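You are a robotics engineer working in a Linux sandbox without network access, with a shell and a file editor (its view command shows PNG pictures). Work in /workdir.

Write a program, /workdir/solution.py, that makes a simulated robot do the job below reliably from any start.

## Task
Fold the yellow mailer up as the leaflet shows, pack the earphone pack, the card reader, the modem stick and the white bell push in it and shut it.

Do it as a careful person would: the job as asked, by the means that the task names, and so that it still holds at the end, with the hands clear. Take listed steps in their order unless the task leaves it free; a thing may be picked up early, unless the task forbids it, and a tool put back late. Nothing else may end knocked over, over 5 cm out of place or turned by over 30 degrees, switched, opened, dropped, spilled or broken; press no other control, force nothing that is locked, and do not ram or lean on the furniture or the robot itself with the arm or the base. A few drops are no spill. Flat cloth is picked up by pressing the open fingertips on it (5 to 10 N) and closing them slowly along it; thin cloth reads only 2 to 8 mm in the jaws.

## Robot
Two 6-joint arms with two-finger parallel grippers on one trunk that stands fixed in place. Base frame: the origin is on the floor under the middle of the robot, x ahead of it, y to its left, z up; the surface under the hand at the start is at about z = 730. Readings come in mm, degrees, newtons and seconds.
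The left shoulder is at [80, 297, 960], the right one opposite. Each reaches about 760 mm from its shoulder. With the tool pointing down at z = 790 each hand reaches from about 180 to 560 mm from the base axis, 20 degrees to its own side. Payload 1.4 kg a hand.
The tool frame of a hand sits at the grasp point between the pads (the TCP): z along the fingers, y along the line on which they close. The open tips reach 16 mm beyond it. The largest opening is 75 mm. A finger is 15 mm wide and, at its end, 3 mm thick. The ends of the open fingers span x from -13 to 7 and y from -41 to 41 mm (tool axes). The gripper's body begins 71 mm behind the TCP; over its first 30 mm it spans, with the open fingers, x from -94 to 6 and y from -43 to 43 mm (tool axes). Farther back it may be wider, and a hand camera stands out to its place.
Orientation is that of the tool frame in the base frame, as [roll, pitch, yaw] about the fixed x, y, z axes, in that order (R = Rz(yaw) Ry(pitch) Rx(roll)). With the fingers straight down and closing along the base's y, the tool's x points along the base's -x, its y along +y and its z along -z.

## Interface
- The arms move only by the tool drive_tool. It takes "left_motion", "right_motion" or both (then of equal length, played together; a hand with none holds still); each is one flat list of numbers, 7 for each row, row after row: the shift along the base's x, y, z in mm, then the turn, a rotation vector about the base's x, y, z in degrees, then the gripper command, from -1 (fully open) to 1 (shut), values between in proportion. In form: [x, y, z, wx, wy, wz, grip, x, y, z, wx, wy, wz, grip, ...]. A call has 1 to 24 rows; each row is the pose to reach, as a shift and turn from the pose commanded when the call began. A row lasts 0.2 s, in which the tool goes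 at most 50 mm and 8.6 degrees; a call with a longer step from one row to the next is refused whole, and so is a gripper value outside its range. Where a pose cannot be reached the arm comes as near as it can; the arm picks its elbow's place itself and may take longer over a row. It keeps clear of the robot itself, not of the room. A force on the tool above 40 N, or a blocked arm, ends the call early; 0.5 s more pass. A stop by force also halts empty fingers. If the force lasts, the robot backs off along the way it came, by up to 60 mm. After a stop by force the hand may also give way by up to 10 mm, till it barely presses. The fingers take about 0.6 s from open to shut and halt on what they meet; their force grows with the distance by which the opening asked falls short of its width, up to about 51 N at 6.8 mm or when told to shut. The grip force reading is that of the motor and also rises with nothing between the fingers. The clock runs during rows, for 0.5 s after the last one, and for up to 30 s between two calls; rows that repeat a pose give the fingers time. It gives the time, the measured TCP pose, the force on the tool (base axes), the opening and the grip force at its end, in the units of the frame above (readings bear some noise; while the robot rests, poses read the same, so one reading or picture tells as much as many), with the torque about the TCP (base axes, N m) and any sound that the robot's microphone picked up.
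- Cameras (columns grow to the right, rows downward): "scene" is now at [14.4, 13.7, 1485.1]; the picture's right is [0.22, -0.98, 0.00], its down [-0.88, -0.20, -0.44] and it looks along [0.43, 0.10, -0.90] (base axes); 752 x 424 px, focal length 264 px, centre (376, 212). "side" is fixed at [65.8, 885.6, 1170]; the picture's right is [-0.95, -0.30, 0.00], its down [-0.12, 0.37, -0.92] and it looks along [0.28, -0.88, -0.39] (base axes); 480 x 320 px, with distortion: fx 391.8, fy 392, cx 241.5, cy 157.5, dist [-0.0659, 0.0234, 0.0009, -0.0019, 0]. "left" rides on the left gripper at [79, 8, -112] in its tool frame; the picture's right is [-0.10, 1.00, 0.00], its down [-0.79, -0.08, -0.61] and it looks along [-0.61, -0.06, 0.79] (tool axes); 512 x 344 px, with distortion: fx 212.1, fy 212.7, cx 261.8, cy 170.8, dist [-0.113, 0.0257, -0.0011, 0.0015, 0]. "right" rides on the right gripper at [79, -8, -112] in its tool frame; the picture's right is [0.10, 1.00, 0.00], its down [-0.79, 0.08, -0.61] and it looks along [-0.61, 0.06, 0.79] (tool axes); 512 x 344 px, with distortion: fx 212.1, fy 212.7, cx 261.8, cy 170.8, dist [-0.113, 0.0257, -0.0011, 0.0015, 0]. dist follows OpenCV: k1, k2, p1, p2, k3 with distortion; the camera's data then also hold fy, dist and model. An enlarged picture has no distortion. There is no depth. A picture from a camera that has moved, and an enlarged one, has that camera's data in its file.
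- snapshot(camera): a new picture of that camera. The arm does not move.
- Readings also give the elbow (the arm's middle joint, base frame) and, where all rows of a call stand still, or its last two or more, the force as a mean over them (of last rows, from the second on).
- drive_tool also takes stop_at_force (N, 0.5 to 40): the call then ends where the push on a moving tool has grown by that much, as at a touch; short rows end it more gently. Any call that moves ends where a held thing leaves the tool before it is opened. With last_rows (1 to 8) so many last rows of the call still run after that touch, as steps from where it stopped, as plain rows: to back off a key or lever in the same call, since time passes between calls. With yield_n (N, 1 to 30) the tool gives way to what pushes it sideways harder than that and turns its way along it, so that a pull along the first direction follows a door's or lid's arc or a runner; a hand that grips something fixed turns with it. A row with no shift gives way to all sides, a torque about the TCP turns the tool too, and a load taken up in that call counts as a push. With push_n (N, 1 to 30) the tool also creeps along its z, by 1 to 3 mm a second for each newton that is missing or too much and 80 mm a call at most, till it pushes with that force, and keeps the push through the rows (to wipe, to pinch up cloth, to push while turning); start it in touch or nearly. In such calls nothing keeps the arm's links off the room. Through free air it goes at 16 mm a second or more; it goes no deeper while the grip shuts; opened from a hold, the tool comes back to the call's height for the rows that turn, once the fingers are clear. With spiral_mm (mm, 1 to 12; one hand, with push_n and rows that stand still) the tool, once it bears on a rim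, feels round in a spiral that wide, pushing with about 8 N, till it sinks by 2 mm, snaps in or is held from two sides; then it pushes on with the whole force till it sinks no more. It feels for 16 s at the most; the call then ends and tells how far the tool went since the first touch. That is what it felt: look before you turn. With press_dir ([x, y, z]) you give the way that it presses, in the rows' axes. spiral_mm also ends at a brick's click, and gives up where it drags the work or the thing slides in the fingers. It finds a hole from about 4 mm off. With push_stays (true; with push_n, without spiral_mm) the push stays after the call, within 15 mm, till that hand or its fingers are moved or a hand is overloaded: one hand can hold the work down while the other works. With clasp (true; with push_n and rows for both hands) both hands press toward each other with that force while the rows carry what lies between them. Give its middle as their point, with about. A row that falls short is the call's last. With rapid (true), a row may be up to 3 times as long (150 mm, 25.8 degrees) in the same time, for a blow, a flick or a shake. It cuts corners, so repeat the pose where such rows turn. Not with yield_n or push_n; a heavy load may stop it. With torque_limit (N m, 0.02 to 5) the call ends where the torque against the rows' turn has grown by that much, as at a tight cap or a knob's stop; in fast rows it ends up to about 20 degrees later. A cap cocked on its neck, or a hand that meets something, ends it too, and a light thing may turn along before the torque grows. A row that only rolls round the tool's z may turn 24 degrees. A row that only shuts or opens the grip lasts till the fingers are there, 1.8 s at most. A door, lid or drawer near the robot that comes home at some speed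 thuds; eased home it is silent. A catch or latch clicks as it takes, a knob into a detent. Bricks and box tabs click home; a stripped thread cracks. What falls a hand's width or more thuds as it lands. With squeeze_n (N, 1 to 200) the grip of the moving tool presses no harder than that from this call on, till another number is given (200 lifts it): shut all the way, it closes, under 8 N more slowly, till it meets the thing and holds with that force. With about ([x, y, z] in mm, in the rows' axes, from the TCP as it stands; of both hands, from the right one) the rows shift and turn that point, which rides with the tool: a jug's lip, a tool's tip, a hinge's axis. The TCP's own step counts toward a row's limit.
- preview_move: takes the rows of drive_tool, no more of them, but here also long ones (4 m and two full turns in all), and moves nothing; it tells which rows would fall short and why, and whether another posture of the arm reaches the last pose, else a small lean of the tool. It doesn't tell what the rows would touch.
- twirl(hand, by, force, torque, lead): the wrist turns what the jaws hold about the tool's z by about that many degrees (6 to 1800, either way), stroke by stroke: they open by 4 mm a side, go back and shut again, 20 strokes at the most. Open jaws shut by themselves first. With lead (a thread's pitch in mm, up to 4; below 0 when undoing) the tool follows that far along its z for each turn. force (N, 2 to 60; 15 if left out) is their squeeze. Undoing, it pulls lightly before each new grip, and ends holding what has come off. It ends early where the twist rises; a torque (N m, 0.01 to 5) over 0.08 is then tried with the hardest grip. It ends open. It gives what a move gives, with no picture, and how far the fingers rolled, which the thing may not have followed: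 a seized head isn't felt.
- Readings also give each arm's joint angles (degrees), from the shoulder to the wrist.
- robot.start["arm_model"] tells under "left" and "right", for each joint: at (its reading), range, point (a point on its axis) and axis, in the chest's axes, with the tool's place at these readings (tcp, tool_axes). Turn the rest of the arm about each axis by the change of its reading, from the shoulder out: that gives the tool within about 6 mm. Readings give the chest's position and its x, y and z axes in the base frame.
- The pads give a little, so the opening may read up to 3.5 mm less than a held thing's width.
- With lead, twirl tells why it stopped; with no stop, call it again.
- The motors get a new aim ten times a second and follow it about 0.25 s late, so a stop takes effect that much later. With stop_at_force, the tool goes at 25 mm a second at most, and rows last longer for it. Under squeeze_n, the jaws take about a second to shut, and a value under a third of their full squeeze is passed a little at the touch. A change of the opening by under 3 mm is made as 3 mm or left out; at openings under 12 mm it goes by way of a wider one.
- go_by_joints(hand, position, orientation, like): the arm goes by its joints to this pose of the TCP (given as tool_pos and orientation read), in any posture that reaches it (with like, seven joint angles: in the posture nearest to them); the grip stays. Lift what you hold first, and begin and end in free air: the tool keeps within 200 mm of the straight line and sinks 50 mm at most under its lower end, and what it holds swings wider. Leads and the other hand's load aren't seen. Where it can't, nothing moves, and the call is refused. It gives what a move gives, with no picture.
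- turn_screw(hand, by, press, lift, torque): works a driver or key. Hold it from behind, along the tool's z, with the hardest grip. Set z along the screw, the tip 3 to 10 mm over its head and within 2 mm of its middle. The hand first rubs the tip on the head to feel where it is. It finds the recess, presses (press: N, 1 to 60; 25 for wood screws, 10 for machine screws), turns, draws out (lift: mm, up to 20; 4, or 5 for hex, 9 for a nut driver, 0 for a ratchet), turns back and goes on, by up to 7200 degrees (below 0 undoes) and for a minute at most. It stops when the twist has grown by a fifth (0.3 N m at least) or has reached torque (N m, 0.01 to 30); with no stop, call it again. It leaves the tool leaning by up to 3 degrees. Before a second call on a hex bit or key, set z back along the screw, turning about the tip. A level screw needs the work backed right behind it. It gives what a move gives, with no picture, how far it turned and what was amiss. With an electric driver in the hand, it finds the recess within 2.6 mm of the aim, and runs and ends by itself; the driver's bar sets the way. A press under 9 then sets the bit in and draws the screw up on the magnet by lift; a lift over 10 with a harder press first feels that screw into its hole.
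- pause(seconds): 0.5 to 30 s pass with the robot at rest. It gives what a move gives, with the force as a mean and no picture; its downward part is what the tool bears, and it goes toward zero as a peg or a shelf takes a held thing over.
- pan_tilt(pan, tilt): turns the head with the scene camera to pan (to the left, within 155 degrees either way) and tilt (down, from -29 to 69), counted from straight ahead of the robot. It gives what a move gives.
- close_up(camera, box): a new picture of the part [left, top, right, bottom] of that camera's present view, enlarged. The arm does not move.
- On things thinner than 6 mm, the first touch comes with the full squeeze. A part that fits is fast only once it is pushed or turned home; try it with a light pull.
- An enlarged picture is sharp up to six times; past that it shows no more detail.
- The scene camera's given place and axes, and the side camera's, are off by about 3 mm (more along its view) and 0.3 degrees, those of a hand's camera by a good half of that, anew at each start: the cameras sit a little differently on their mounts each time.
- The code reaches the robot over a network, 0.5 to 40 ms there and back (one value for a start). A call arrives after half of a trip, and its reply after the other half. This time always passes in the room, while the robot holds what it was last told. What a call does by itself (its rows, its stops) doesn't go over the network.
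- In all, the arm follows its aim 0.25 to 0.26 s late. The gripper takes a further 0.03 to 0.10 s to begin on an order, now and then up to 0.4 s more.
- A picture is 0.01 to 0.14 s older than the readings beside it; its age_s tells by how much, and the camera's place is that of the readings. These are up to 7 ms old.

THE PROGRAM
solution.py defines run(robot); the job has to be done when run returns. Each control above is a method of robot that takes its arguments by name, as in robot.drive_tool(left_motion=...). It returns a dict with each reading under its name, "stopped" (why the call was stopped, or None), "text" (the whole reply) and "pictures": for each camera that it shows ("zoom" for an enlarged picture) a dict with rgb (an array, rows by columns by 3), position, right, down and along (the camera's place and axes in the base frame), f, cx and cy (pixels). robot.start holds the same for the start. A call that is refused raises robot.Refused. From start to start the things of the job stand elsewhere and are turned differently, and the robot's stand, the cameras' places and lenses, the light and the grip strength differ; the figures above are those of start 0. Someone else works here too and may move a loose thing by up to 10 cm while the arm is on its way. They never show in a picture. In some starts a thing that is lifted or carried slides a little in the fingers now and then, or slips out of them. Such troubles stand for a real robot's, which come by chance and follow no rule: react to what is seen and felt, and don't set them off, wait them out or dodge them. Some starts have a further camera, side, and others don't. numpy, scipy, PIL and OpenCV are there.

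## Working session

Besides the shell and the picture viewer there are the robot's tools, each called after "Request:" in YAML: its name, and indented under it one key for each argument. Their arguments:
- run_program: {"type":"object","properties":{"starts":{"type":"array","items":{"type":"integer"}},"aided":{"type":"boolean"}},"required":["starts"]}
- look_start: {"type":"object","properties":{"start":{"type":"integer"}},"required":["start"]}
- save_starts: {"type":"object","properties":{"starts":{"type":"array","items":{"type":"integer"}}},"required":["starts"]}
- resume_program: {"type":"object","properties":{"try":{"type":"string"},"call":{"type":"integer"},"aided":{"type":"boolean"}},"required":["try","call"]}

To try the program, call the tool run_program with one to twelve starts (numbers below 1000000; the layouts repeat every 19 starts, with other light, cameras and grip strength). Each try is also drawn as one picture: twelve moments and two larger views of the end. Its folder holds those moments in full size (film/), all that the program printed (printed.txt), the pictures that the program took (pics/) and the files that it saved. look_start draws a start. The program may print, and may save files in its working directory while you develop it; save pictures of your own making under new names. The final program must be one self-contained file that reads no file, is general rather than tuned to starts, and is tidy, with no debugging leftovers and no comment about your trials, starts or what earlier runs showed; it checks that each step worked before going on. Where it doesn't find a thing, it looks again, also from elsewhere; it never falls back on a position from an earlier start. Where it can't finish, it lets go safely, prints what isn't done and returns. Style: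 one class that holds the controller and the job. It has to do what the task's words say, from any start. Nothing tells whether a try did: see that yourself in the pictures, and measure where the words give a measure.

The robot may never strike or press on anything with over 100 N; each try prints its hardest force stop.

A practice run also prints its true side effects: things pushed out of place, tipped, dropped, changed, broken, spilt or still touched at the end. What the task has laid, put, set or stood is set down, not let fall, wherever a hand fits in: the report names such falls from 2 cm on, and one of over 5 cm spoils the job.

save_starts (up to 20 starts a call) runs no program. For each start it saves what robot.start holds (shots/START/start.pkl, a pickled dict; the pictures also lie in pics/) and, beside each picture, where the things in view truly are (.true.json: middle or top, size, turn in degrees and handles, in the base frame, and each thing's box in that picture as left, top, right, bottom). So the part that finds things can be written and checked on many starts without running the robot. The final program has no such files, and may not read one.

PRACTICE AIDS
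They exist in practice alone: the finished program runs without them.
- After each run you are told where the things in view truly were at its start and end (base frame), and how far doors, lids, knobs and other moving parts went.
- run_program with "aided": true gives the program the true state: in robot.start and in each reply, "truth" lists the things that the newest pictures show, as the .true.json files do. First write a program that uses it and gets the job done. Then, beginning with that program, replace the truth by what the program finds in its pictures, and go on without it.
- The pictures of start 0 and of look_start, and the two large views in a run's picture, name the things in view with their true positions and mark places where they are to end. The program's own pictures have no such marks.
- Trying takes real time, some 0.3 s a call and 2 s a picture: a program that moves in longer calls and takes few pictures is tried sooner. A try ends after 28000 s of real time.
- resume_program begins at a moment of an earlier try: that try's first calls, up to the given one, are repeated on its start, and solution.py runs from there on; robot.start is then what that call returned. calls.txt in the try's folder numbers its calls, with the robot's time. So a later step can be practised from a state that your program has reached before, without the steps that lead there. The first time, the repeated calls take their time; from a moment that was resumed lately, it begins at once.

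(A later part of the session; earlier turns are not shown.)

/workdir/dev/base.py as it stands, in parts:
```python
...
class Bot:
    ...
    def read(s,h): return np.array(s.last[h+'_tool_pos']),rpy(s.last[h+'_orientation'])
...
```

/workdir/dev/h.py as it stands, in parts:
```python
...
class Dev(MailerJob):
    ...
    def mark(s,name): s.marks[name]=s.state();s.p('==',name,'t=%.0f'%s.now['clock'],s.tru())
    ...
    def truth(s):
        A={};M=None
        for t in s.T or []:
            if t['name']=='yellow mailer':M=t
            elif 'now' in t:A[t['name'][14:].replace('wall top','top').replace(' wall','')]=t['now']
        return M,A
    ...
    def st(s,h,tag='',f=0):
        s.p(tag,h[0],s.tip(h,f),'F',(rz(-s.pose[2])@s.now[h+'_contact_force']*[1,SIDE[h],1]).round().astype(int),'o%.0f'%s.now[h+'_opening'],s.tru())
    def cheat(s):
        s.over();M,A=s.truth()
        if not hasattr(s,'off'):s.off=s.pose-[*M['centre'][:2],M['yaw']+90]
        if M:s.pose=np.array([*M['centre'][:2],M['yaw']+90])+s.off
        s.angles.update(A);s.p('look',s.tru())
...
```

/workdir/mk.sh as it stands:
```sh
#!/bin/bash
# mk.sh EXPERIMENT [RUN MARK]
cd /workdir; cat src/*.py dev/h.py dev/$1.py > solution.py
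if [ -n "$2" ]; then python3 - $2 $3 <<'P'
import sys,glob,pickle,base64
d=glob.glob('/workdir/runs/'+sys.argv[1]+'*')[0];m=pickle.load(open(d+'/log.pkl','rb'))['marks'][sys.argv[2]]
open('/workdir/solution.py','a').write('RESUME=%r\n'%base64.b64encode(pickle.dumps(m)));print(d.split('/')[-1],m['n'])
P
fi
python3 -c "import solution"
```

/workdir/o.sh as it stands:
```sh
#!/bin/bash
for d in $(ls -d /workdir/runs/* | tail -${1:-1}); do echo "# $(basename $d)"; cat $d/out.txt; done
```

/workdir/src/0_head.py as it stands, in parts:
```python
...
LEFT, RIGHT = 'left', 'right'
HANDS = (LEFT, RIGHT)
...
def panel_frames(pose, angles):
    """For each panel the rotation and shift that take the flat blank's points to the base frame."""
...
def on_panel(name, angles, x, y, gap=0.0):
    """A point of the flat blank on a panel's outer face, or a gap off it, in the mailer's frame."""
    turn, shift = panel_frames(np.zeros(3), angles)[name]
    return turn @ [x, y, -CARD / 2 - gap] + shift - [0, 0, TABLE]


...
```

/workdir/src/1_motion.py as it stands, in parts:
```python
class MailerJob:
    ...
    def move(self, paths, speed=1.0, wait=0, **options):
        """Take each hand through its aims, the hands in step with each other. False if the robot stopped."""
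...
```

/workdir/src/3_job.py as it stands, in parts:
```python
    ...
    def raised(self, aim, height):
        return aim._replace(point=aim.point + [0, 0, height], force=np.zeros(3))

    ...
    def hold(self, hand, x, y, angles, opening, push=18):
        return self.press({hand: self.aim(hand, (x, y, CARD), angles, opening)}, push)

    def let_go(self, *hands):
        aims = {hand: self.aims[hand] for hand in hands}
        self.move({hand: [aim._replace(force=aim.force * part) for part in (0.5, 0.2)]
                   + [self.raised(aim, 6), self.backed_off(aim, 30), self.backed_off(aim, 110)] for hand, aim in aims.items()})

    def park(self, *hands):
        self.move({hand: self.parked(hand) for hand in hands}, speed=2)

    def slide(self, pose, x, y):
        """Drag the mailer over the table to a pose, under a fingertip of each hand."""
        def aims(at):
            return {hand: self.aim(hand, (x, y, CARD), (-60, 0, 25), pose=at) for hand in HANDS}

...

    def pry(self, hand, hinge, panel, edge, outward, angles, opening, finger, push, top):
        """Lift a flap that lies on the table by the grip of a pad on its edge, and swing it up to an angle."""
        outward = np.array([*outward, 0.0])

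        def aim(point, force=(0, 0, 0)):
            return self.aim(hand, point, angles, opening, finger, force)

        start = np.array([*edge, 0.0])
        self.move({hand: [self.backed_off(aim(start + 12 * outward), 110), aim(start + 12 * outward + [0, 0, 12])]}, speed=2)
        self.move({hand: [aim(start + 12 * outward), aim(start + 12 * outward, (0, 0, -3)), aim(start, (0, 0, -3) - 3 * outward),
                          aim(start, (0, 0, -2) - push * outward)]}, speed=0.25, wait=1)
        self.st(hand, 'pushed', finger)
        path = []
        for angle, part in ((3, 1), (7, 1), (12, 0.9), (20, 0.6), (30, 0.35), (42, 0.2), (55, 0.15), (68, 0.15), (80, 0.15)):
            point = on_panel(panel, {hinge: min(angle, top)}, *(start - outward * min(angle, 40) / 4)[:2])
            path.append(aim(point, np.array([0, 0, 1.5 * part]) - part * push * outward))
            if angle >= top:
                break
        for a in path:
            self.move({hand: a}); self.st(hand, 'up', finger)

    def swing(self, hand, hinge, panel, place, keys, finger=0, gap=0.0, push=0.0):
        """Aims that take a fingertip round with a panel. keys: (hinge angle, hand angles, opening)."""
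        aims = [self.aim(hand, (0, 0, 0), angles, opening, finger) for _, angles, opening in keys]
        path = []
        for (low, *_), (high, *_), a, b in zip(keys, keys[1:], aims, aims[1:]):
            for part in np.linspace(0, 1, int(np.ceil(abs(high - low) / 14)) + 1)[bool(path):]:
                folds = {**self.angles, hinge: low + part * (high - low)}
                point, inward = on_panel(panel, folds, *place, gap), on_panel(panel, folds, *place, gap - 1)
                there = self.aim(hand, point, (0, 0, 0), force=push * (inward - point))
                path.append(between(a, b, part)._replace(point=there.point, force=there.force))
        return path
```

```bash
cd /workdir; python3 - <<'E'
s=open('src/3_job.py').read()
a=s.index("        self.st(hand, 'pushed'");b=s.index("    def swing(")
s=s[:a]+'''        self.st(hand, 'pushed', finger)
        path = []
        for angle in top:
            turn = panel_frames(np.zeros(3), {hinge: angle})[panel][0]
            path.append(aim(on_panel(panel, {hinge: angle}, *edge), turn @ ([0, 0, lift] - push * outward)))
        self.move({hand: path}, speed=4)
        self.st(hand, 'up', finger)

'''+s[b:]
s=s.replace("push, top):","push, lift, top):")
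open('src/3_job.py','w').write(s)
E
cat > dev/x3.py <<'E'
def experiment(s):
    L,R=LEFT,RIGHT
    s.hold(R,25,0,(-90,0,35),75)
    for a,N,top in((-12,10,(15,30,40)),(-5,10,(15,30,40)),(-20,10,(15,30,40)),(-12,16,(15,30,40))):
        s.pry(L,'front','front',(-124.3,25),(-1,0),(-90,a,25),20,-1,N,2.5,top)
        s.move({L:s.aim(L,(-150,25,50),(-90,a,25),20,-1)});s.st(L,f'front {a} {N}')
        if s.truth()[1].get('front',0)>8:break
    s.move({L:s.raised(s.aims[L],80)});s.let_go(R);s.park(*HANDS);s.cheat()
    s.slide(np.array([280,0,0.]),20,120);s.cheat();s.mark('slid')
    s.hold(R,5,25,(-90,0,30),75)
    for a,N,top in((12,7,(12,24,36)),(5,7,(12,24,36)),(20,7,(12,24,36)),(12,11,(12,24,36))):
        s.pry(L,'back','left wing',(228.5,113),(.944,.331),(-70,a,30),40,1,N,1.2,top)
        s.move({L:s.aim(L,(225,125,110),(-70,a,30),40,1)});s.st(L,f'back {a} {N}')
        if s.truth()[1].get('back',0)>8:break
        s.move({L:s.aim(L,(245,125,60),(-70,a,30),40,1)})
    s.move({L:s.aim(L,(215,220,150),(-70,12,30),75,1)});s.let_go(R);s.park(*HANDS);s.cheat();s.mark('B')
E
./mk.sh x3 012 cal
```

```text
012_start6 31
```

Request:
resume_program:
  try: "012_start6"
  call: 31
  aided: true

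```text
start 6: the program ran to its end; ended at 113 s after 56 calls; force stops 1, the hardest at 40 N; side effects: none; picture: runs/016_start6/film.png
truly, at the start (base frame, mm): yellow mailer middle [389.0, -10.0, 731.0], turned -91.0 degrees; earphone pack middle [549.0, -370.0, 738.0], turned 3.0 degrees; yellow mailer inside top [393.0, -11.0, 733.0], turned -91.0 degrees; card reader middle [543.0, -234.0, 738.0], turned -74.0 degrees; modem stick middle [475.0, 277.0, 738.0], turned 90.0 degrees; white bell push middle [624.0, 239.0, 739.0], turned 139.0 degrees; yellow mailer right wall top middle [384.0, -175.0, 731.0], turned to 0.0 degrees (shut 90.0, open 0.0); yellow mailer right inner wall middle [384.0, -210.0, 731.0], turned to 0.0 degrees (shut 90.0, open 0.0); yellow mailer right outer wall middle [385.0, -140.0, 731.0], turned to 0.0 degrees (shut 90.0, open 0.0); yellow mailer right front ear middle [294.0, -130.0, 731.0], turned to -0.0 degrees (shut 90.0, open 0.0); yellow mailer right back ear middle [477.0, -135.0, 731.0], turned to 0.0 degrees (shut 90.0, open 0.0); yellow mailer front wall middle [296.0, -8.0, 731.0], turned to 0.0 degrees (shut 90.0, open 0.0); yellow mailer back wall middle [482.0, -13.0, 731.0], turned to -0.0 degrees (shut 90.0, open 0.0); yellow mailer right lid wing middle [571.0, -126.0, 731.0], turned to 0.0 degrees (shut 90.0, open 0.0); yellow mailer lid middle [573.0, -15.0, 731.0], turned to -0.0 degrees (shut 90.0, open 0.0); yellow mailer left front ear middle [300.0, 114.0, 731.0], turned to -0.0 degrees (shut 90.0, open 0.0)
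truly, at the end (base frame, mm): yellow mailer middle [237.0, -45.0, 732.0], turned -76.0 degrees; earphone pack middle [549.0, -370.0, 738.0], turned 3.0 degrees; yellow mailer inside top [241.0, -44.0, 733.0], turned -76.0 degrees; card reader middle [543.0, -234.0, 738.0], turned -74.0 degrees; modem stick middle [475.0, 277.0, 738.0], turned 90.0 degrees; white bell push middle [624.0, 239.0, 739.0], turned 139.0 degrees; yellow mailer right inner wall middle [286.0, -238.0, 732.0], turned to -0.0 degrees (shut 90.0, open 0.0); yellow mailer right wall top middle [278.0, -204.0, 732.0], turned to 0.1 degrees (shut 90.0, open 0.0); yellow mailer right outer wall middle [269.0, -171.0, 732.0], turned to 0.0 degrees (shut 90.0, open 0.0); yellow mailer right back ear middle [356.0, -141.0, 733.0], turned to 0.0 degrees (shut 90.0, open 0.0); yellow mailer left inner wall middle [188.0, 148.0, 732.0], turned to -0.0 degrees (shut 90.0, open 0.0); yellow mailer right front ear middle [179.0, -186.0, 732.0], turned to 0.0 degrees (shut 90.0, open 0.0); yellow mailer left wall top middle [197.0, 115.0, 732.0], turned to 0.0 degrees (shut 90.0, open 0.0); yellow mailer left back ear middle [296.0, 96.0, 733.0], turned to 0.0 degrees (shut 90.0, open 0.0); yellow mailer right lid wing middle [444.0, -106.0, 737.0], turned to 0.0 degrees (shut 90.0, open 0.0); yellow mailer left lid wing middle [390.0, 108.0, 737.0], turned to 0.9 degrees (shut 90.0, open 0.0)
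truly, parts that move: yellow mailer right wall top turns from 90 (shut) to 0 (open) degrees: 0 at the start, 0 to 0.1 on the way, 0.1 at the end; yellow mailer right inner wall turns from 90 (shut) to 0 (open) degrees: 0 at the start, 0 to 0 on the way, -0 at the end; yellow mailer right outer wall turns from 90 (shut) to 0 (open) degrees: 0 at the start, 0 to 0.1 on the way, 0 at the end; yellow mailer right front ear turns from 90 (shut) to 0 (open) degrees: -0 at the start, -0 to -0 on the way, 0 at the end; yellow mailer right back ear turns from 90 (shut) to 0 (open) degrees: 0 at the start, 0 to 0.1 on the way, 0 at the end; yellow mailer front wall turns from 90 (shut) to 0 (open) degrees: 0 at the start, 0 to 1.8 on the way, 0 at the end; yellow mailer back wall turns from 90 (shut) to 0 (open) degrees: -0 at the start, -0 to 13.7 on the way, 2.6 at the end; yellow mailer right lid wing turns from 90 (shut) to 0 (open) degrees: 0 at the start, 0 to 0 on the way, 0 at the end
```

```bash
cd /workdir; ./o.sh
```

```text
# 016_start6
36 pushed l [-118.8   22.4    7.8] F [-6 -1  0] o21 M[391, -10, 731],-2,t0 
37 up l [-79.3  22.6  47.4] F [ 2 -3 -6] o20 M[391, -10, 731],-2,t0 
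38 front -12 10 l [-140.6   27.    50. ] F [ 3 -4 -4] o20 M[391, -10, 731],-2,t0 
40 pushed l [-117.9   25.5    6.9] F [-10   2   2] o21 M[391, -10, 731],-2,t0 
41 up l [-73.9  17.9  48.9] F [ 1 -1 -3] o20 M[391, -10, 731],-2,t0 fr=1
42 front -5 10 l [-141.9   24.7   49.9] F [ 1  0 -3] o20 M[391, -10, 731],-2,t0 fr=1
44 pushed l [-84.1  11.9  26.9] F [-3  3  3] o20 M[391, -10, 731],-2,t0 fr=1
45 up l [-81.8  25.9  49. ] F [-3  2 -3] o20 M[391, -10, 731],-2,t0 fr=1
46 front -20 10 l [-141.7   25.4   52.3] F [ 3 -4 -2] o20 M[391, -10, 731],-2,t0 fr=1
48 pushed l [-109.9   27.     8.1] F [-11   3   0] o21 M[398, -10, 731],-3,t0 fr=2
49 up l [-63.5  21.3  54.4] F [-1  0 -2] o20 M[398, -10, 731],-3,t0 
50 front -12 16 l [-140.5   25.8   50.6] F [ 5 -4 -3] o20 M[398, -10, 731],-3,t0 
54 look M[398, -10, 731],-3,t0 
60 look M[309, 1, 731],0,t0 
60 == slid t=74 M[309, 1, 731],0,t0 
65 pushed l [231.4 114.6   5.9] F [10  4  6] o40 M[309, 2, 731],0,t0 
66 up l [179.8 110.2  86.4] F [4 0 1] o40 M[309, 2, 731],0,t0 ba=2
67 back 12 7 l [206.8 118.  115.9] F [ 8 -2  1] o40 M[309, 2, 731],0,t0 ba=2
70 pushed l [231.7 111.8   4.9] F [-1  4  6] o40 M[309, 2, 731],0,t0 
71 STOP stopped in row 2 (right hand): the force on the tool passed its limit at 40 N (the readings are from after the stop); the commanded pose is now the measured one []
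71 up l [239.5 108.5  17.8] F [-2  1  2] o40 M[310, 3, 732],0,t0 llwi=1 ba=3
72 back 5 7 l [192.8 120.7  98.6] F [ 5 -1 -3] o40 M[304, 0, 732],1,t0 ba=3 llwi=1
75 pushed l [230.9 116.4   6.4] F [ 5  6 10] o40 M[304, 0, 732],1,t0 llwi=1 ba=3
76 up l [171.  113.9  64.1] F [16  0 -2] o40 M[279, -16, 731],6,t0 llwi=3 ba=14 li=13
77 back 20 7 l [198.6 123.4 107.2] F [ 5 -1  1] o40 M[279, -17, 731],6,t0 ba=2 llwi=1
80 pushed l [224.  120.4   5.2] F [ 9  8 13] o40 M[279, -16, 732],6,t0 ba=3 llwi=1
81 up l [129.2 105.9  59.7] F [2 0 0] o40 M[237, -45, 732],14,t0 ba=3 llwi=1
82 back 12 11 l [196.6 122.1 108.2] F [1 0 1] o40 M[237, -45, 732],14,t0 ba=3 llwi=1
87 look M[237, -45, 732],14,t0 llwi=1
87 == B t=113 M[237, -45, 732],14,t0 llwi=1
87 end t=113 real=192
```

```bash
cd /workdir && ls && cat src/0_head.py
```

```text
cal1.py
cal2.py
clr.py
cmdat.py
d1.py
dev
kin_check.py
lib.py
mk.sh
mont.py
o.sh
ortho.py
pics
plate.py
pv.py
room.py
runs
shots
solution.py
src
start0
stiff.py
summ.py
t1.py
t2.py
trk.py
util.py
v
"""Fold the yellow mailer, pack the four things in it and shut it.

Lengths are in mm, angles in degrees, forces in N. The mailer's own frame has its origin on the table
under the middle of the base, x toward the lid and y to the left. Moves are written for the left hand
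and mirrored for the right one.
"""
from collections import namedtuple

import cv2
import numpy as np
from scipy.spatial.transform import Rotation

LEFT, RIGHT = 'left', 'right'
HANDS = (LEFT, RIGHT)
SIDE = {LEFT: 1, RIGHT: -1}
OTHER = {LEFT: RIGHT, RIGHT: LEFT}
TABLE = 730.0
CARD = 3.0
FULL = 75.0
DOWN = np.diag([-1.0, 1.0, -1.0])

JOINT_LOW = np.array([-148, -88, 18, -88, 2, -118.0])
JOINT_HIGH = np.array([173, 118, 175, 88, 178, 118.0])
JOINT_HOME = np.array([0, 0, 90, 90, 90, 0.0])
JOINT_POINTS = np.array([[60, 0, 919.1], [80, 0, 960], [80, 0, 1224], [325, 0, 1284], [364.5, 0, 1210], [325, 0, 1174.7]])
STIFFNESS = np.array([80, 75, 80, 20, 20, 20.0])
STICTION = np.array([0.24, 0.74, 0.57, 0.48, 0.44, 0.48])
ARM_PRIOR = np.array([3] * 6 + [6, 6, 3] + [2.5] * 3 + [0.5, 0.5, 0.7])

# A fingertip's place: point, the tool's rotation, opening, the tip's shift along the jaws, push.
Aim = namedtuple('Aim', 'point rotation opening shift force')
Panel = namedtuple('Panel', 'parent hinge axis outline')


def rot(vector):
    return cv2.Rodrigues(np.radians(np.array(vector, float)))[0]


def rx(angle):
    return rot([angle, 0, 0])


def ry(angle):
    return rot([0, angle, 0])


def rz(angle):
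    return rot([0, 0, angle])


def rotvec(matrix):
    return np.degrees(Rotation.from_matrix(matrix).as_rotvec())


def sin(angle):
    return np.sin(np.radians(angle))


def cos(angle):
    return np.cos(np.radians(angle))


def between(a, b, part):
    """The aim that lies this part of the way from one aim to another."""
    turn = rot(part * rotvec(b.rotation @ a.rotation.T)) @ a.rotation
    return Aim(*[u + part * (v - u) for u, v in zip(a, b)])._replace(rotation=turn)


def chain(hand, joints):
    """The tool's place and rotation, and a point on each joint's axis and that axis."""
    side = SIDE[hand]
    homes = JOINT_POINTS + [0, 300 * side, 0]
    directions = np.array([[0, 0, -side], [0, 1, 0], [0, 1, 0], [0, 1, 0], [side, 0, 0], [0, 0, side]], float)
    turn, shift, points, axes = np.eye(3), np.zeros(3), [], []
    for home, direction, angle in zip(homes, directions, joints - JOINT_HOME):
        points.append(turn @ home + shift)
        axes.append(turn @ direction)
        step = rot(direction * angle)
        shift = shift + turn @ (home - step @ home)
        turn = turn @ step
    return turn @ [281, 300 * side, 1043.7] + shift, turn @ DOWN, np.array(points), np.array(axes)


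def inverse(hand, place, rotation, joints):
    """Joint angles near the given ones that bring the tool to this pose."""
    for _ in range(40):
        at, turn, points, axes = chain(hand, joints)
        miss = np.r_[place - at, 200 * np.radians(rotvec(rotation @ turn.T))]
        if np.abs(miss).max() < 0.05:
            break
        jacobian = np.vstack([np.cross(axes, at - points).T, 200 * axes.T])
        step = np.degrees(np.linalg.solve(jacobian.T @ jacobian + 25 * np.eye(6), jacobian.T @ miss))
        joints = joints + step * min(1, 20 / np.abs(step).max())
    return joints


def arm_errors(hand, joints):
    """How joint offsets, a shifted base, a shifted tool and a tilted base displace and turn the tool."""
    at, turn, points, axes = chain(hand, joints)
    shift = np.hstack([np.radians(np.cross(axes, at - points).T), np.eye(3), turn,
                       np.radians(np.cross(np.eye(3), at - points[0]).T)])
    return np.vstack([shift, np.hstack([axes.T, np.zeros((3, 6)), np.eye(3)])])


def mailer_panels():
    """The flat blank as a tree of hinged panels."""
    def mirrored(outline):
        return [(x, -y) for x, y in reversed(outline)]

    def both(outline):
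        return outline + mirrored(outline)

    panels = {
        'base': Panel(None, (0, 0), (1, 0), both([(-61.5, 98.2), (61.5, 98.2)])),
        'front': Panel('base', (-61.5, 0), (0, 1), both(
            [(-113.5, 2), (-115, 5.6), (-118.6, 9.2), (-124.3, 11), (-124.3, 95.3), (-61.5, 95.3)])),
        'back': Panel('base', (61.5, 0), (0, -1), both([(61.5, 95.3), (124.5, 95.3)])),
        'lid': Panel('back', (124.5, 0), (0, -1), both([(124.5, 87.7), (243.5, 87.7)])),
        'flap': Panel('lid', (243.5, 0), (0, -1), both(
            [(243.5, 82.3), (279, 82.3), (287.5, 80.5), (294.5, 76), (299, 69), (300.8, 60.5)])),
    }
    for hand, side in SIDE.items():
        for name, parent, y, outline in (
                ('front ear', 'front', 95.3,
                 [(-122.3, 95.3), (-120.3, 127), (-106.5, 152.3), (-69, 152.3), (-64.3, 148), (-64.3, 95.3)]),
                ('back ear', 'back', 95.3,
                 [(64.5, 95.3), (64.5, 148), (69, 152.3), (106.5, 152.3), (120.5, 127), (122.3, 95.3)]),
                ('wing', 'lid', 87.7, [(127, 87.7), (128.7, 96), (132.8, 105), (140, 114), (152, 125), (165, 133.5),
                                       (178, 140.7), (218.8, 140.7), (237.4, 87.7)]),
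                ('outer', 'base', 98.2,
                 [(-61.5, 98.2), (-63.2, 104), (-63.2, 161.5), (63.2, 161.5), (63.2, 104), (61.5, 98.2)]),
                ('top', hand + ' outer', 161.5, [(-58.8, 161.5), (-58.6, 168.3), (58.6, 168.3), (58.8, 161.5)]),
                ('inner', hand + ' top', 168.3, [(-58.6, 168.3), (-55.7, 229), (55.7, 229), (58.6, 168.3)])):
            panels[f'{hand} {name}'] = Panel(parent, (0, y * side), (side, 0), outline if side > 0 else mirrored(outline))
    return {name: panel._replace(outline=np.array(panel.outline, float)) for name, panel in panels.items()}


PANELS = mailer_panels()


def panel_frames(pose, angles):
    """For each panel the rotation and shift that take the flat blank's points to the base frame."""
    frames = {'base': (rz(pose[2]), np.array([pose[0], pose[1], TABLE + CARD / 2]))}
    for name, panel in PANELS.items():
        if panel.parent:
            turn, shift = frames[panel.parent]
            fold, hinge = rot(np.r_[panel.axis, 0] * angles.get(name, 0)), np.r_[panel.hinge, 0]
            frames[name] = turn @ fold, shift + turn @ (hinge - fold @ hinge)
    return frames


def on_panel(name, angles, x, y, gap=0.0):
    """A point of the flat blank on a panel's outer face, or a gap off it, in the mailer's frame."""
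    turn, shift = panel_frames(np.zeros(3), angles)[name]
    return turn @ [x, y, -CARD / 2 - gap] + shift - [0, 0, TABLE]


def inside(outline, points):
    a, b, x, y = outline, np.roll(outline, -1, 0), points[..., :1], points[..., 1:2]
    with np.errstate(all='ignore'):
        crossing = a[:, 0] + (y - a[:, 1]) * (b[:, 0] - a[:, 0]) / (b[:, 1] - a[:, 1])
        return (((a[:, 1] > y) != (b[:, 1] > y)) & (x < crossing)).sum(-1) % 2 == 1


def rim(outline, step):
    """Points along an outline, each with its outward direction."""
    after = np.roll(outline, -1, 0)
    sense = np.sign(np.sum(outline[:, 0] * after[:, 1] - outline[:, 1] * after[:, 0]))
    rows = []
    for a, b in zip(outline, after):
        length = np.linalg.norm(b - a)
        count, (x, y) = int(round(length / step)), sense * (b - a) / length
        rows += [np.r_[a + (b - a) * (i + 0.5) / count, y, -x] for i in range(count)]
    return np.array(rows)


def blank_rim(step):
    """The same for the outer edge of the whole flat blank, without the tabs."""
    rows = np.vstack([rim(panel.outline, step) for panel in PANELS.values()])
    for reach in (1.5, 5.5):
        rows = rows[~np.any([inside(p.outline, rows[:, :2] + reach * rows[:, 2:]) for p in PANELS.values()], 0)]
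    return rows[~((np.abs(rows[:, 1]) > 228) & (np.abs(np.abs(rows[:, 0]) - 32) < 14))]


def project(picture, points):
    offset = points - picture['position']
    depth = offset @ picture['along']
    depth = np.where(depth > 5, depth, np.nan)
    x, y = offset @ picture['right'] / depth, offset @ picture['down'] / depth
    if picture.get('dist') is not None:
        k1, k2, p1, p2, k3 = picture['dist']
        r = x * x + y * y
        gain = 1 + k1 * r + k2 * r * r + k3 * r ** 3
        x, y = x * gain + 2 * p1 * x * y + p2 * (r + 2 * x * x), y * gain + p1 * (r + 2 * y * y) + 2 * p2 * x * y
    return np.stack([picture['cx'] + picture['f'] * x, picture['cy'] + picture.get('fy', picture['f']) * y], -1) - 0.5


def displaced(picture, change, about):
    """The picture with its camera shifted by change[:3] and turned by change[3:] about a point."""
    turn = rot(change[3:])
    axes = {key: turn @ picture[key] for key in ('right', 'down', 'along')}
    return {**picture, **axes, 'position': about + change[:3] + turn @ (picture['position'] - about)}


def sample(image, pixels):
    pixels = np.nan_to_num(pixels, nan=-9).astype(np.float32)
    return cv2.remap(image, pixels[..., 0], pixels[..., 1], cv2.INTER_LINEAR,
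                     borderMode=cv2.BORDER_CONSTANT, borderValue=(np.nan,) * 4)


class Unfinished(Exception):
    """A step that did not work even when tried again."""
```

```bash
cd /workdir && cat src/1_motion.py && cat src/3_job.py
```

```text
class MailerJob:
    def __init__(self, robot):
        self.robot = robot
        self.now = robot.start
        self.pose = np.zeros(3)
        self.angles = {}
        self.scene = None
        self.scene_error = np.zeros(6)
        self.arm = {hand: np.zeros(len(ARM_PRIOR)) for hand in HANDS}
        self.aims, self.ordered, self.joints, self.slack = {}, {}, {}, {}
        for hand in HANDS:
            self.take_reading(hand)

    # ------------------------------------------------------------------ moving the arms

    def call(self, control, **arguments):
        reply = getattr(self.robot, control)(**arguments)
        if 'left_tool_pos' in reply:
            self.now = reply
        return reply

    def read_joints(self, hand):
        return np.delete(self.now[hand + '_joint angles'], 2)

    def read_tool(self, hand):
        turn = Rotation.from_euler('xyz', self.now[hand + '_orientation'], degrees=True).as_matrix()
        return np.array(self.now[hand + '_tool_pos'], float), turn

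    def true_tool(self, hand):
        place, turn = self.read_tool(hand)
        error = arm_errors(hand, self.read_joints(hand)) @ self.arm[hand]
        return place + error[:3], rot(error[3:]) @ turn

    def take_reading(self, hand):
        """Go on from where the hand is, as the robot does after a stop."""
        place, turn = self.true_tool(hand)
        opening = self.aims[hand].opening if hand in self.aims else FULL
        self.aims[hand] = Aim(place + turn @ [-1, 0, 16], turn, opening, 0, np.zeros(3))
        self.ordered[hand] = self.read_tool(hand)
        self.joints[hand] = self.read_joints(hand)
        self.slack[hand] = np.zeros(6)

    def aim(self, hand, point, angles, opening=0, finger=0, force=(0, 0, 0), pose=None):
        """A fingertip's place in the mailer's frame, or in the frame of another pose on the table.

        angles: the yaw, the tilt of the jaws' line and the tilt about that line. At yaw 0 the jaws close
        along y and finger 1 is the outer one; at yaw -90 they close along x and finger 1 is the far one.
        """
        pose = self.pose if pose is None else pose
        mirror = np.diag([1, SIDE[hand], 1])
        frame = rz(pose[2]) @ mirror
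        turn = frame @ rz(angles[0]) @ rx(-angles[1]) @ ry(-angles[2]) @ DOWN @ mirror
        return Aim(frame @ point + [pose[0], pose[1], TABLE], turn, opening, SIDE[hand] * finger * opening / 2, frame @ force)

    def tip(self, hand, finger=0):
        """Where that fingertip is now, in the same terms."""
        place, turn = self.true_tool(hand)
        point = place + turn @ [-1, SIDE[hand] * finger * self.now[hand + '_opening'] / 2, 16]
        return rz(-self.pose[2]) @ (point - [self.pose[0], self.pose[1], TABLE]) * [1, SIDE[hand], 1]

    def order(self, hand, aim):
        """The pose to command so that the soft, sticking arm really comes to the aim and pushes as asked."""
        tip = np.array([-1, aim.shift, 16])
        error = arm_errors(hand, self.joints[hand]) @ self.arm[hand]
        joints = inverse(hand, aim.point - aim.rotation @ tip - error[:3], rot(-error[3:]) @ aim.rotation, self.joints[hand])
        at, turn, points, axes = chain(hand, joints)
        joints = joints + np.degrees(np.cross(axes, at + turn @ tip - points) @ aim.force / 1000 / STIFFNESS)
        self.slack[hand] = np.clip(self.slack[hand] + (joints - self.joints[hand]) / 0.2, -1, 1)
        self.joints[hand] = joints = np.clip(joints, JOINT_LOW + 2, JOINT_HIGH - 2)
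        return chain(hand, joints + self.slack[hand] * STICTION)[:2]

    def move(self, paths, speed=1.0, wait=0, **options):
        """Take each hand through its aims, the hands in step with each other. False if the robot stopped."""
        paths = {hand: [path] if isinstance(path, Aim) else path for hand, path in paths.items()}
        rows = {hand: [] for hand in paths}
        for index in range(max(len(path) for path in paths.values())):
            legs = {hand: (self.aims[hand], path[min(index, len(path) - 1)]) for hand, path in paths.items()}
            count = int(np.ceil(max(max(np.linalg.norm(b.point - a.point) / 30, np.linalg.norm(b.force - a.force) / 8,
                                        np.linalg.norm(rotvec(b.rotation @ a.rotation.T)) / 6, 0.01)
                                    for a, b in legs.values()) / speed))
            for hand, (a, b) in legs.items():
                for part in np.linspace(0, 1, count + 1)[1:]:
                    aim = between(a, b, part)
                    rows[hand].append((*self.order(hand, aim), aim.opening))
                self.aims[hand] = b
        return self.drive({hand: path + path[-1:] * wait for hand, path in rows.items()}, **options)

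    def drive(self, rows, **options):
        for first in range(0, len(next(iter(rows.values()))), 24):
            motions = {}
            for hand, path in rows.items():
                (place, turn), part = self.ordered[hand], path[first:first + 24]
                motions[hand + '_motion'] = [float(value) for at, to, opening in part
                                             for value in (*(at - place), *rotvec(to @ turn.T), 1 - 2 * opening / FULL)]
                self.ordered[hand] = part[-1][:2]
            reply = self.call('drive_tool', **motions, rapid=True, **options)
            if reply['stopped'] or any('out of reach' in key for key in reply):
                for hand in rows:
                    self.take_reading(hand)
                return False
        return True

    def parked(self, hand):
        return self.aim(hand, (300, 400, 170), (0, 0, 10), FULL, pose=np.zeros(3))

    def rest_exactly(self, hand):
        """Park by an absolute move, which also settles what the robot takes as its commanded pose."""
        aim = self.parked(hand)
        place, turn = self.order(hand, aim)
        self.call('go_by_joints', hand=hand, position=place.tolist(),
                  orientation=Rotation.from_matrix(turn).as_euler('xyz', degrees=True).tolist())
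        self.aims[hand], self.ordered[hand] = aim, (place, turn)

    # ------------------------------------------------------------------ holding and sliding

    def raised(self, aim, height):
        return aim._replace(point=aim.point + [0, 0, height], force=np.zeros(3))

    def backed_off(self, aim, distance):
        return aim._replace(point=aim.point - distance * aim.rotation[:, 2], force=np.zeros(3))

    def press(self, aims, push):
        """Come down gently on the card and press it onto the table."""
        self.move({hand: [self.backed_off(aim, 110), self.backed_off(aim, 30), self.raised(aim, 12)]
                   for hand, aim in aims.items()}, speed=2)
        self.move({hand: self.raised(aim, -4) for hand, aim in aims.items()}, speed=0.2)
        return self.move({hand: aim._replace(force=np.array([0, 0, -push])) for hand, aim in aims.items()}, speed=0.6)

    def hold(self, hand, x, y, angles, opening, push=18):
        return self.press({hand: self.aim(hand, (x, y, CARD), angles, opening)}, push)

    def let_go(self, *hands):
        aims = {hand: self.aims[hand] for hand in hands}
        self.move({hand: [aim._replace(force=aim.force * part) for part in (0.5, 0.2)]
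                   + [self.raised(aim, 6), self.backed_off(aim, 30), self.backed_off(aim, 110)] for hand, aim in aims.items()})

    def park(self, *hands):
        self.move({hand: self.parked(hand) for hand in hands}, speed=2)

    def slide(self, pose, x, y):
        """Drag the mailer over the table to a pose, under a fingertip of each hand."""
        def aims(at):
            return {hand: self.aim(hand, (x, y, CARD), (-60, 0, 25), pose=at) for hand in HANDS}

        start, push = self.pose, 5
        self.press(aims(start), push)
        stages = [aims(start + part * (pose - start)) for part in np.linspace(0, 1, 5)]
        paths = {hand: [] for hand in HANDS}
        for before, after in zip(stages, stages[1:]):
            for hand in HANDS:
                way = after[hand].point - before[hand].point
                force = push * (0.9 * way / max(np.linalg.norm(way), 1) - [0, 0, 1])
                paths[hand] += [before[hand]._replace(force=force), after[hand]._replace(force=force)]
        self.move(paths, speed=0.5)
        self.let_go(*HANDS)
        self.pose = np.array(pose, float)

    # ------------------------------------------------------------------ folding

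    def pry(self, hand, hinge, panel, edge, outward, angles, opening, finger, push, lift, top):
        """Lift a flap that lies on the table by the grip of a pad on its edge, and swing it up to an angle."""
        outward = np.array([*outward, 0.0])

        def aim(point, force=(0, 0, 0)):
            return self.aim(hand, point, angles, opening, finger, force)

        start = np.array([*edge, 0.0])
        self.move({hand: [self.backed_off(aim(start + 12 * outward), 110), aim(start + 12 * outward + [0, 0, 12])]}, speed=2)
        self.move({hand: [aim(start + 12 * outward), aim(start + 12 * outward, (0, 0, -3)), aim(start, (0, 0, -3) - 3 * outward),
                          aim(start, (0, 0, -2) - push * outward)]}, speed=0.25, wait=1)
        self.st(hand, 'pushed', finger)
        path = []
        for angle in top:
            turn = panel_frames(np.zeros(3), {hinge: angle})[panel][0]
            path.append(aim(on_panel(panel, {hinge: angle}, *edge), turn @ ([0, 0, lift] - push * outward)))
        self.move({hand: path}, speed=4)
        self.st(hand, 'up', finger)

    def swing(self, hand, hinge, panel, place, keys, finger=0, gap=0.0, push=0.0):
        """Aims that take a fingertip round with a panel. keys: (hinge angle, hand angles, opening)."""
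        aims = [self.aim(hand, (0, 0, 0), angles, opening, finger) for _, angles, opening in keys]
        path = []
        for (low, *_), (high, *_), a, b in zip(keys, keys[1:], aims, aims[1:]):
            for part in np.linspace(0, 1, int(np.ceil(abs(high - low) / 14)) + 1)[bool(path):]:
                folds = {**self.angles, hinge: low + part * (high - low)}
                point, inward = on_panel(panel, folds, *place, gap), on_panel(panel, folds, *place, gap - 1)
                there = self.aim(hand, point, (0, 0, 0), force=push * (inward - point))
                path.append(between(a, b, part)._replace(point=there.point, force=there.force))
        return path
```

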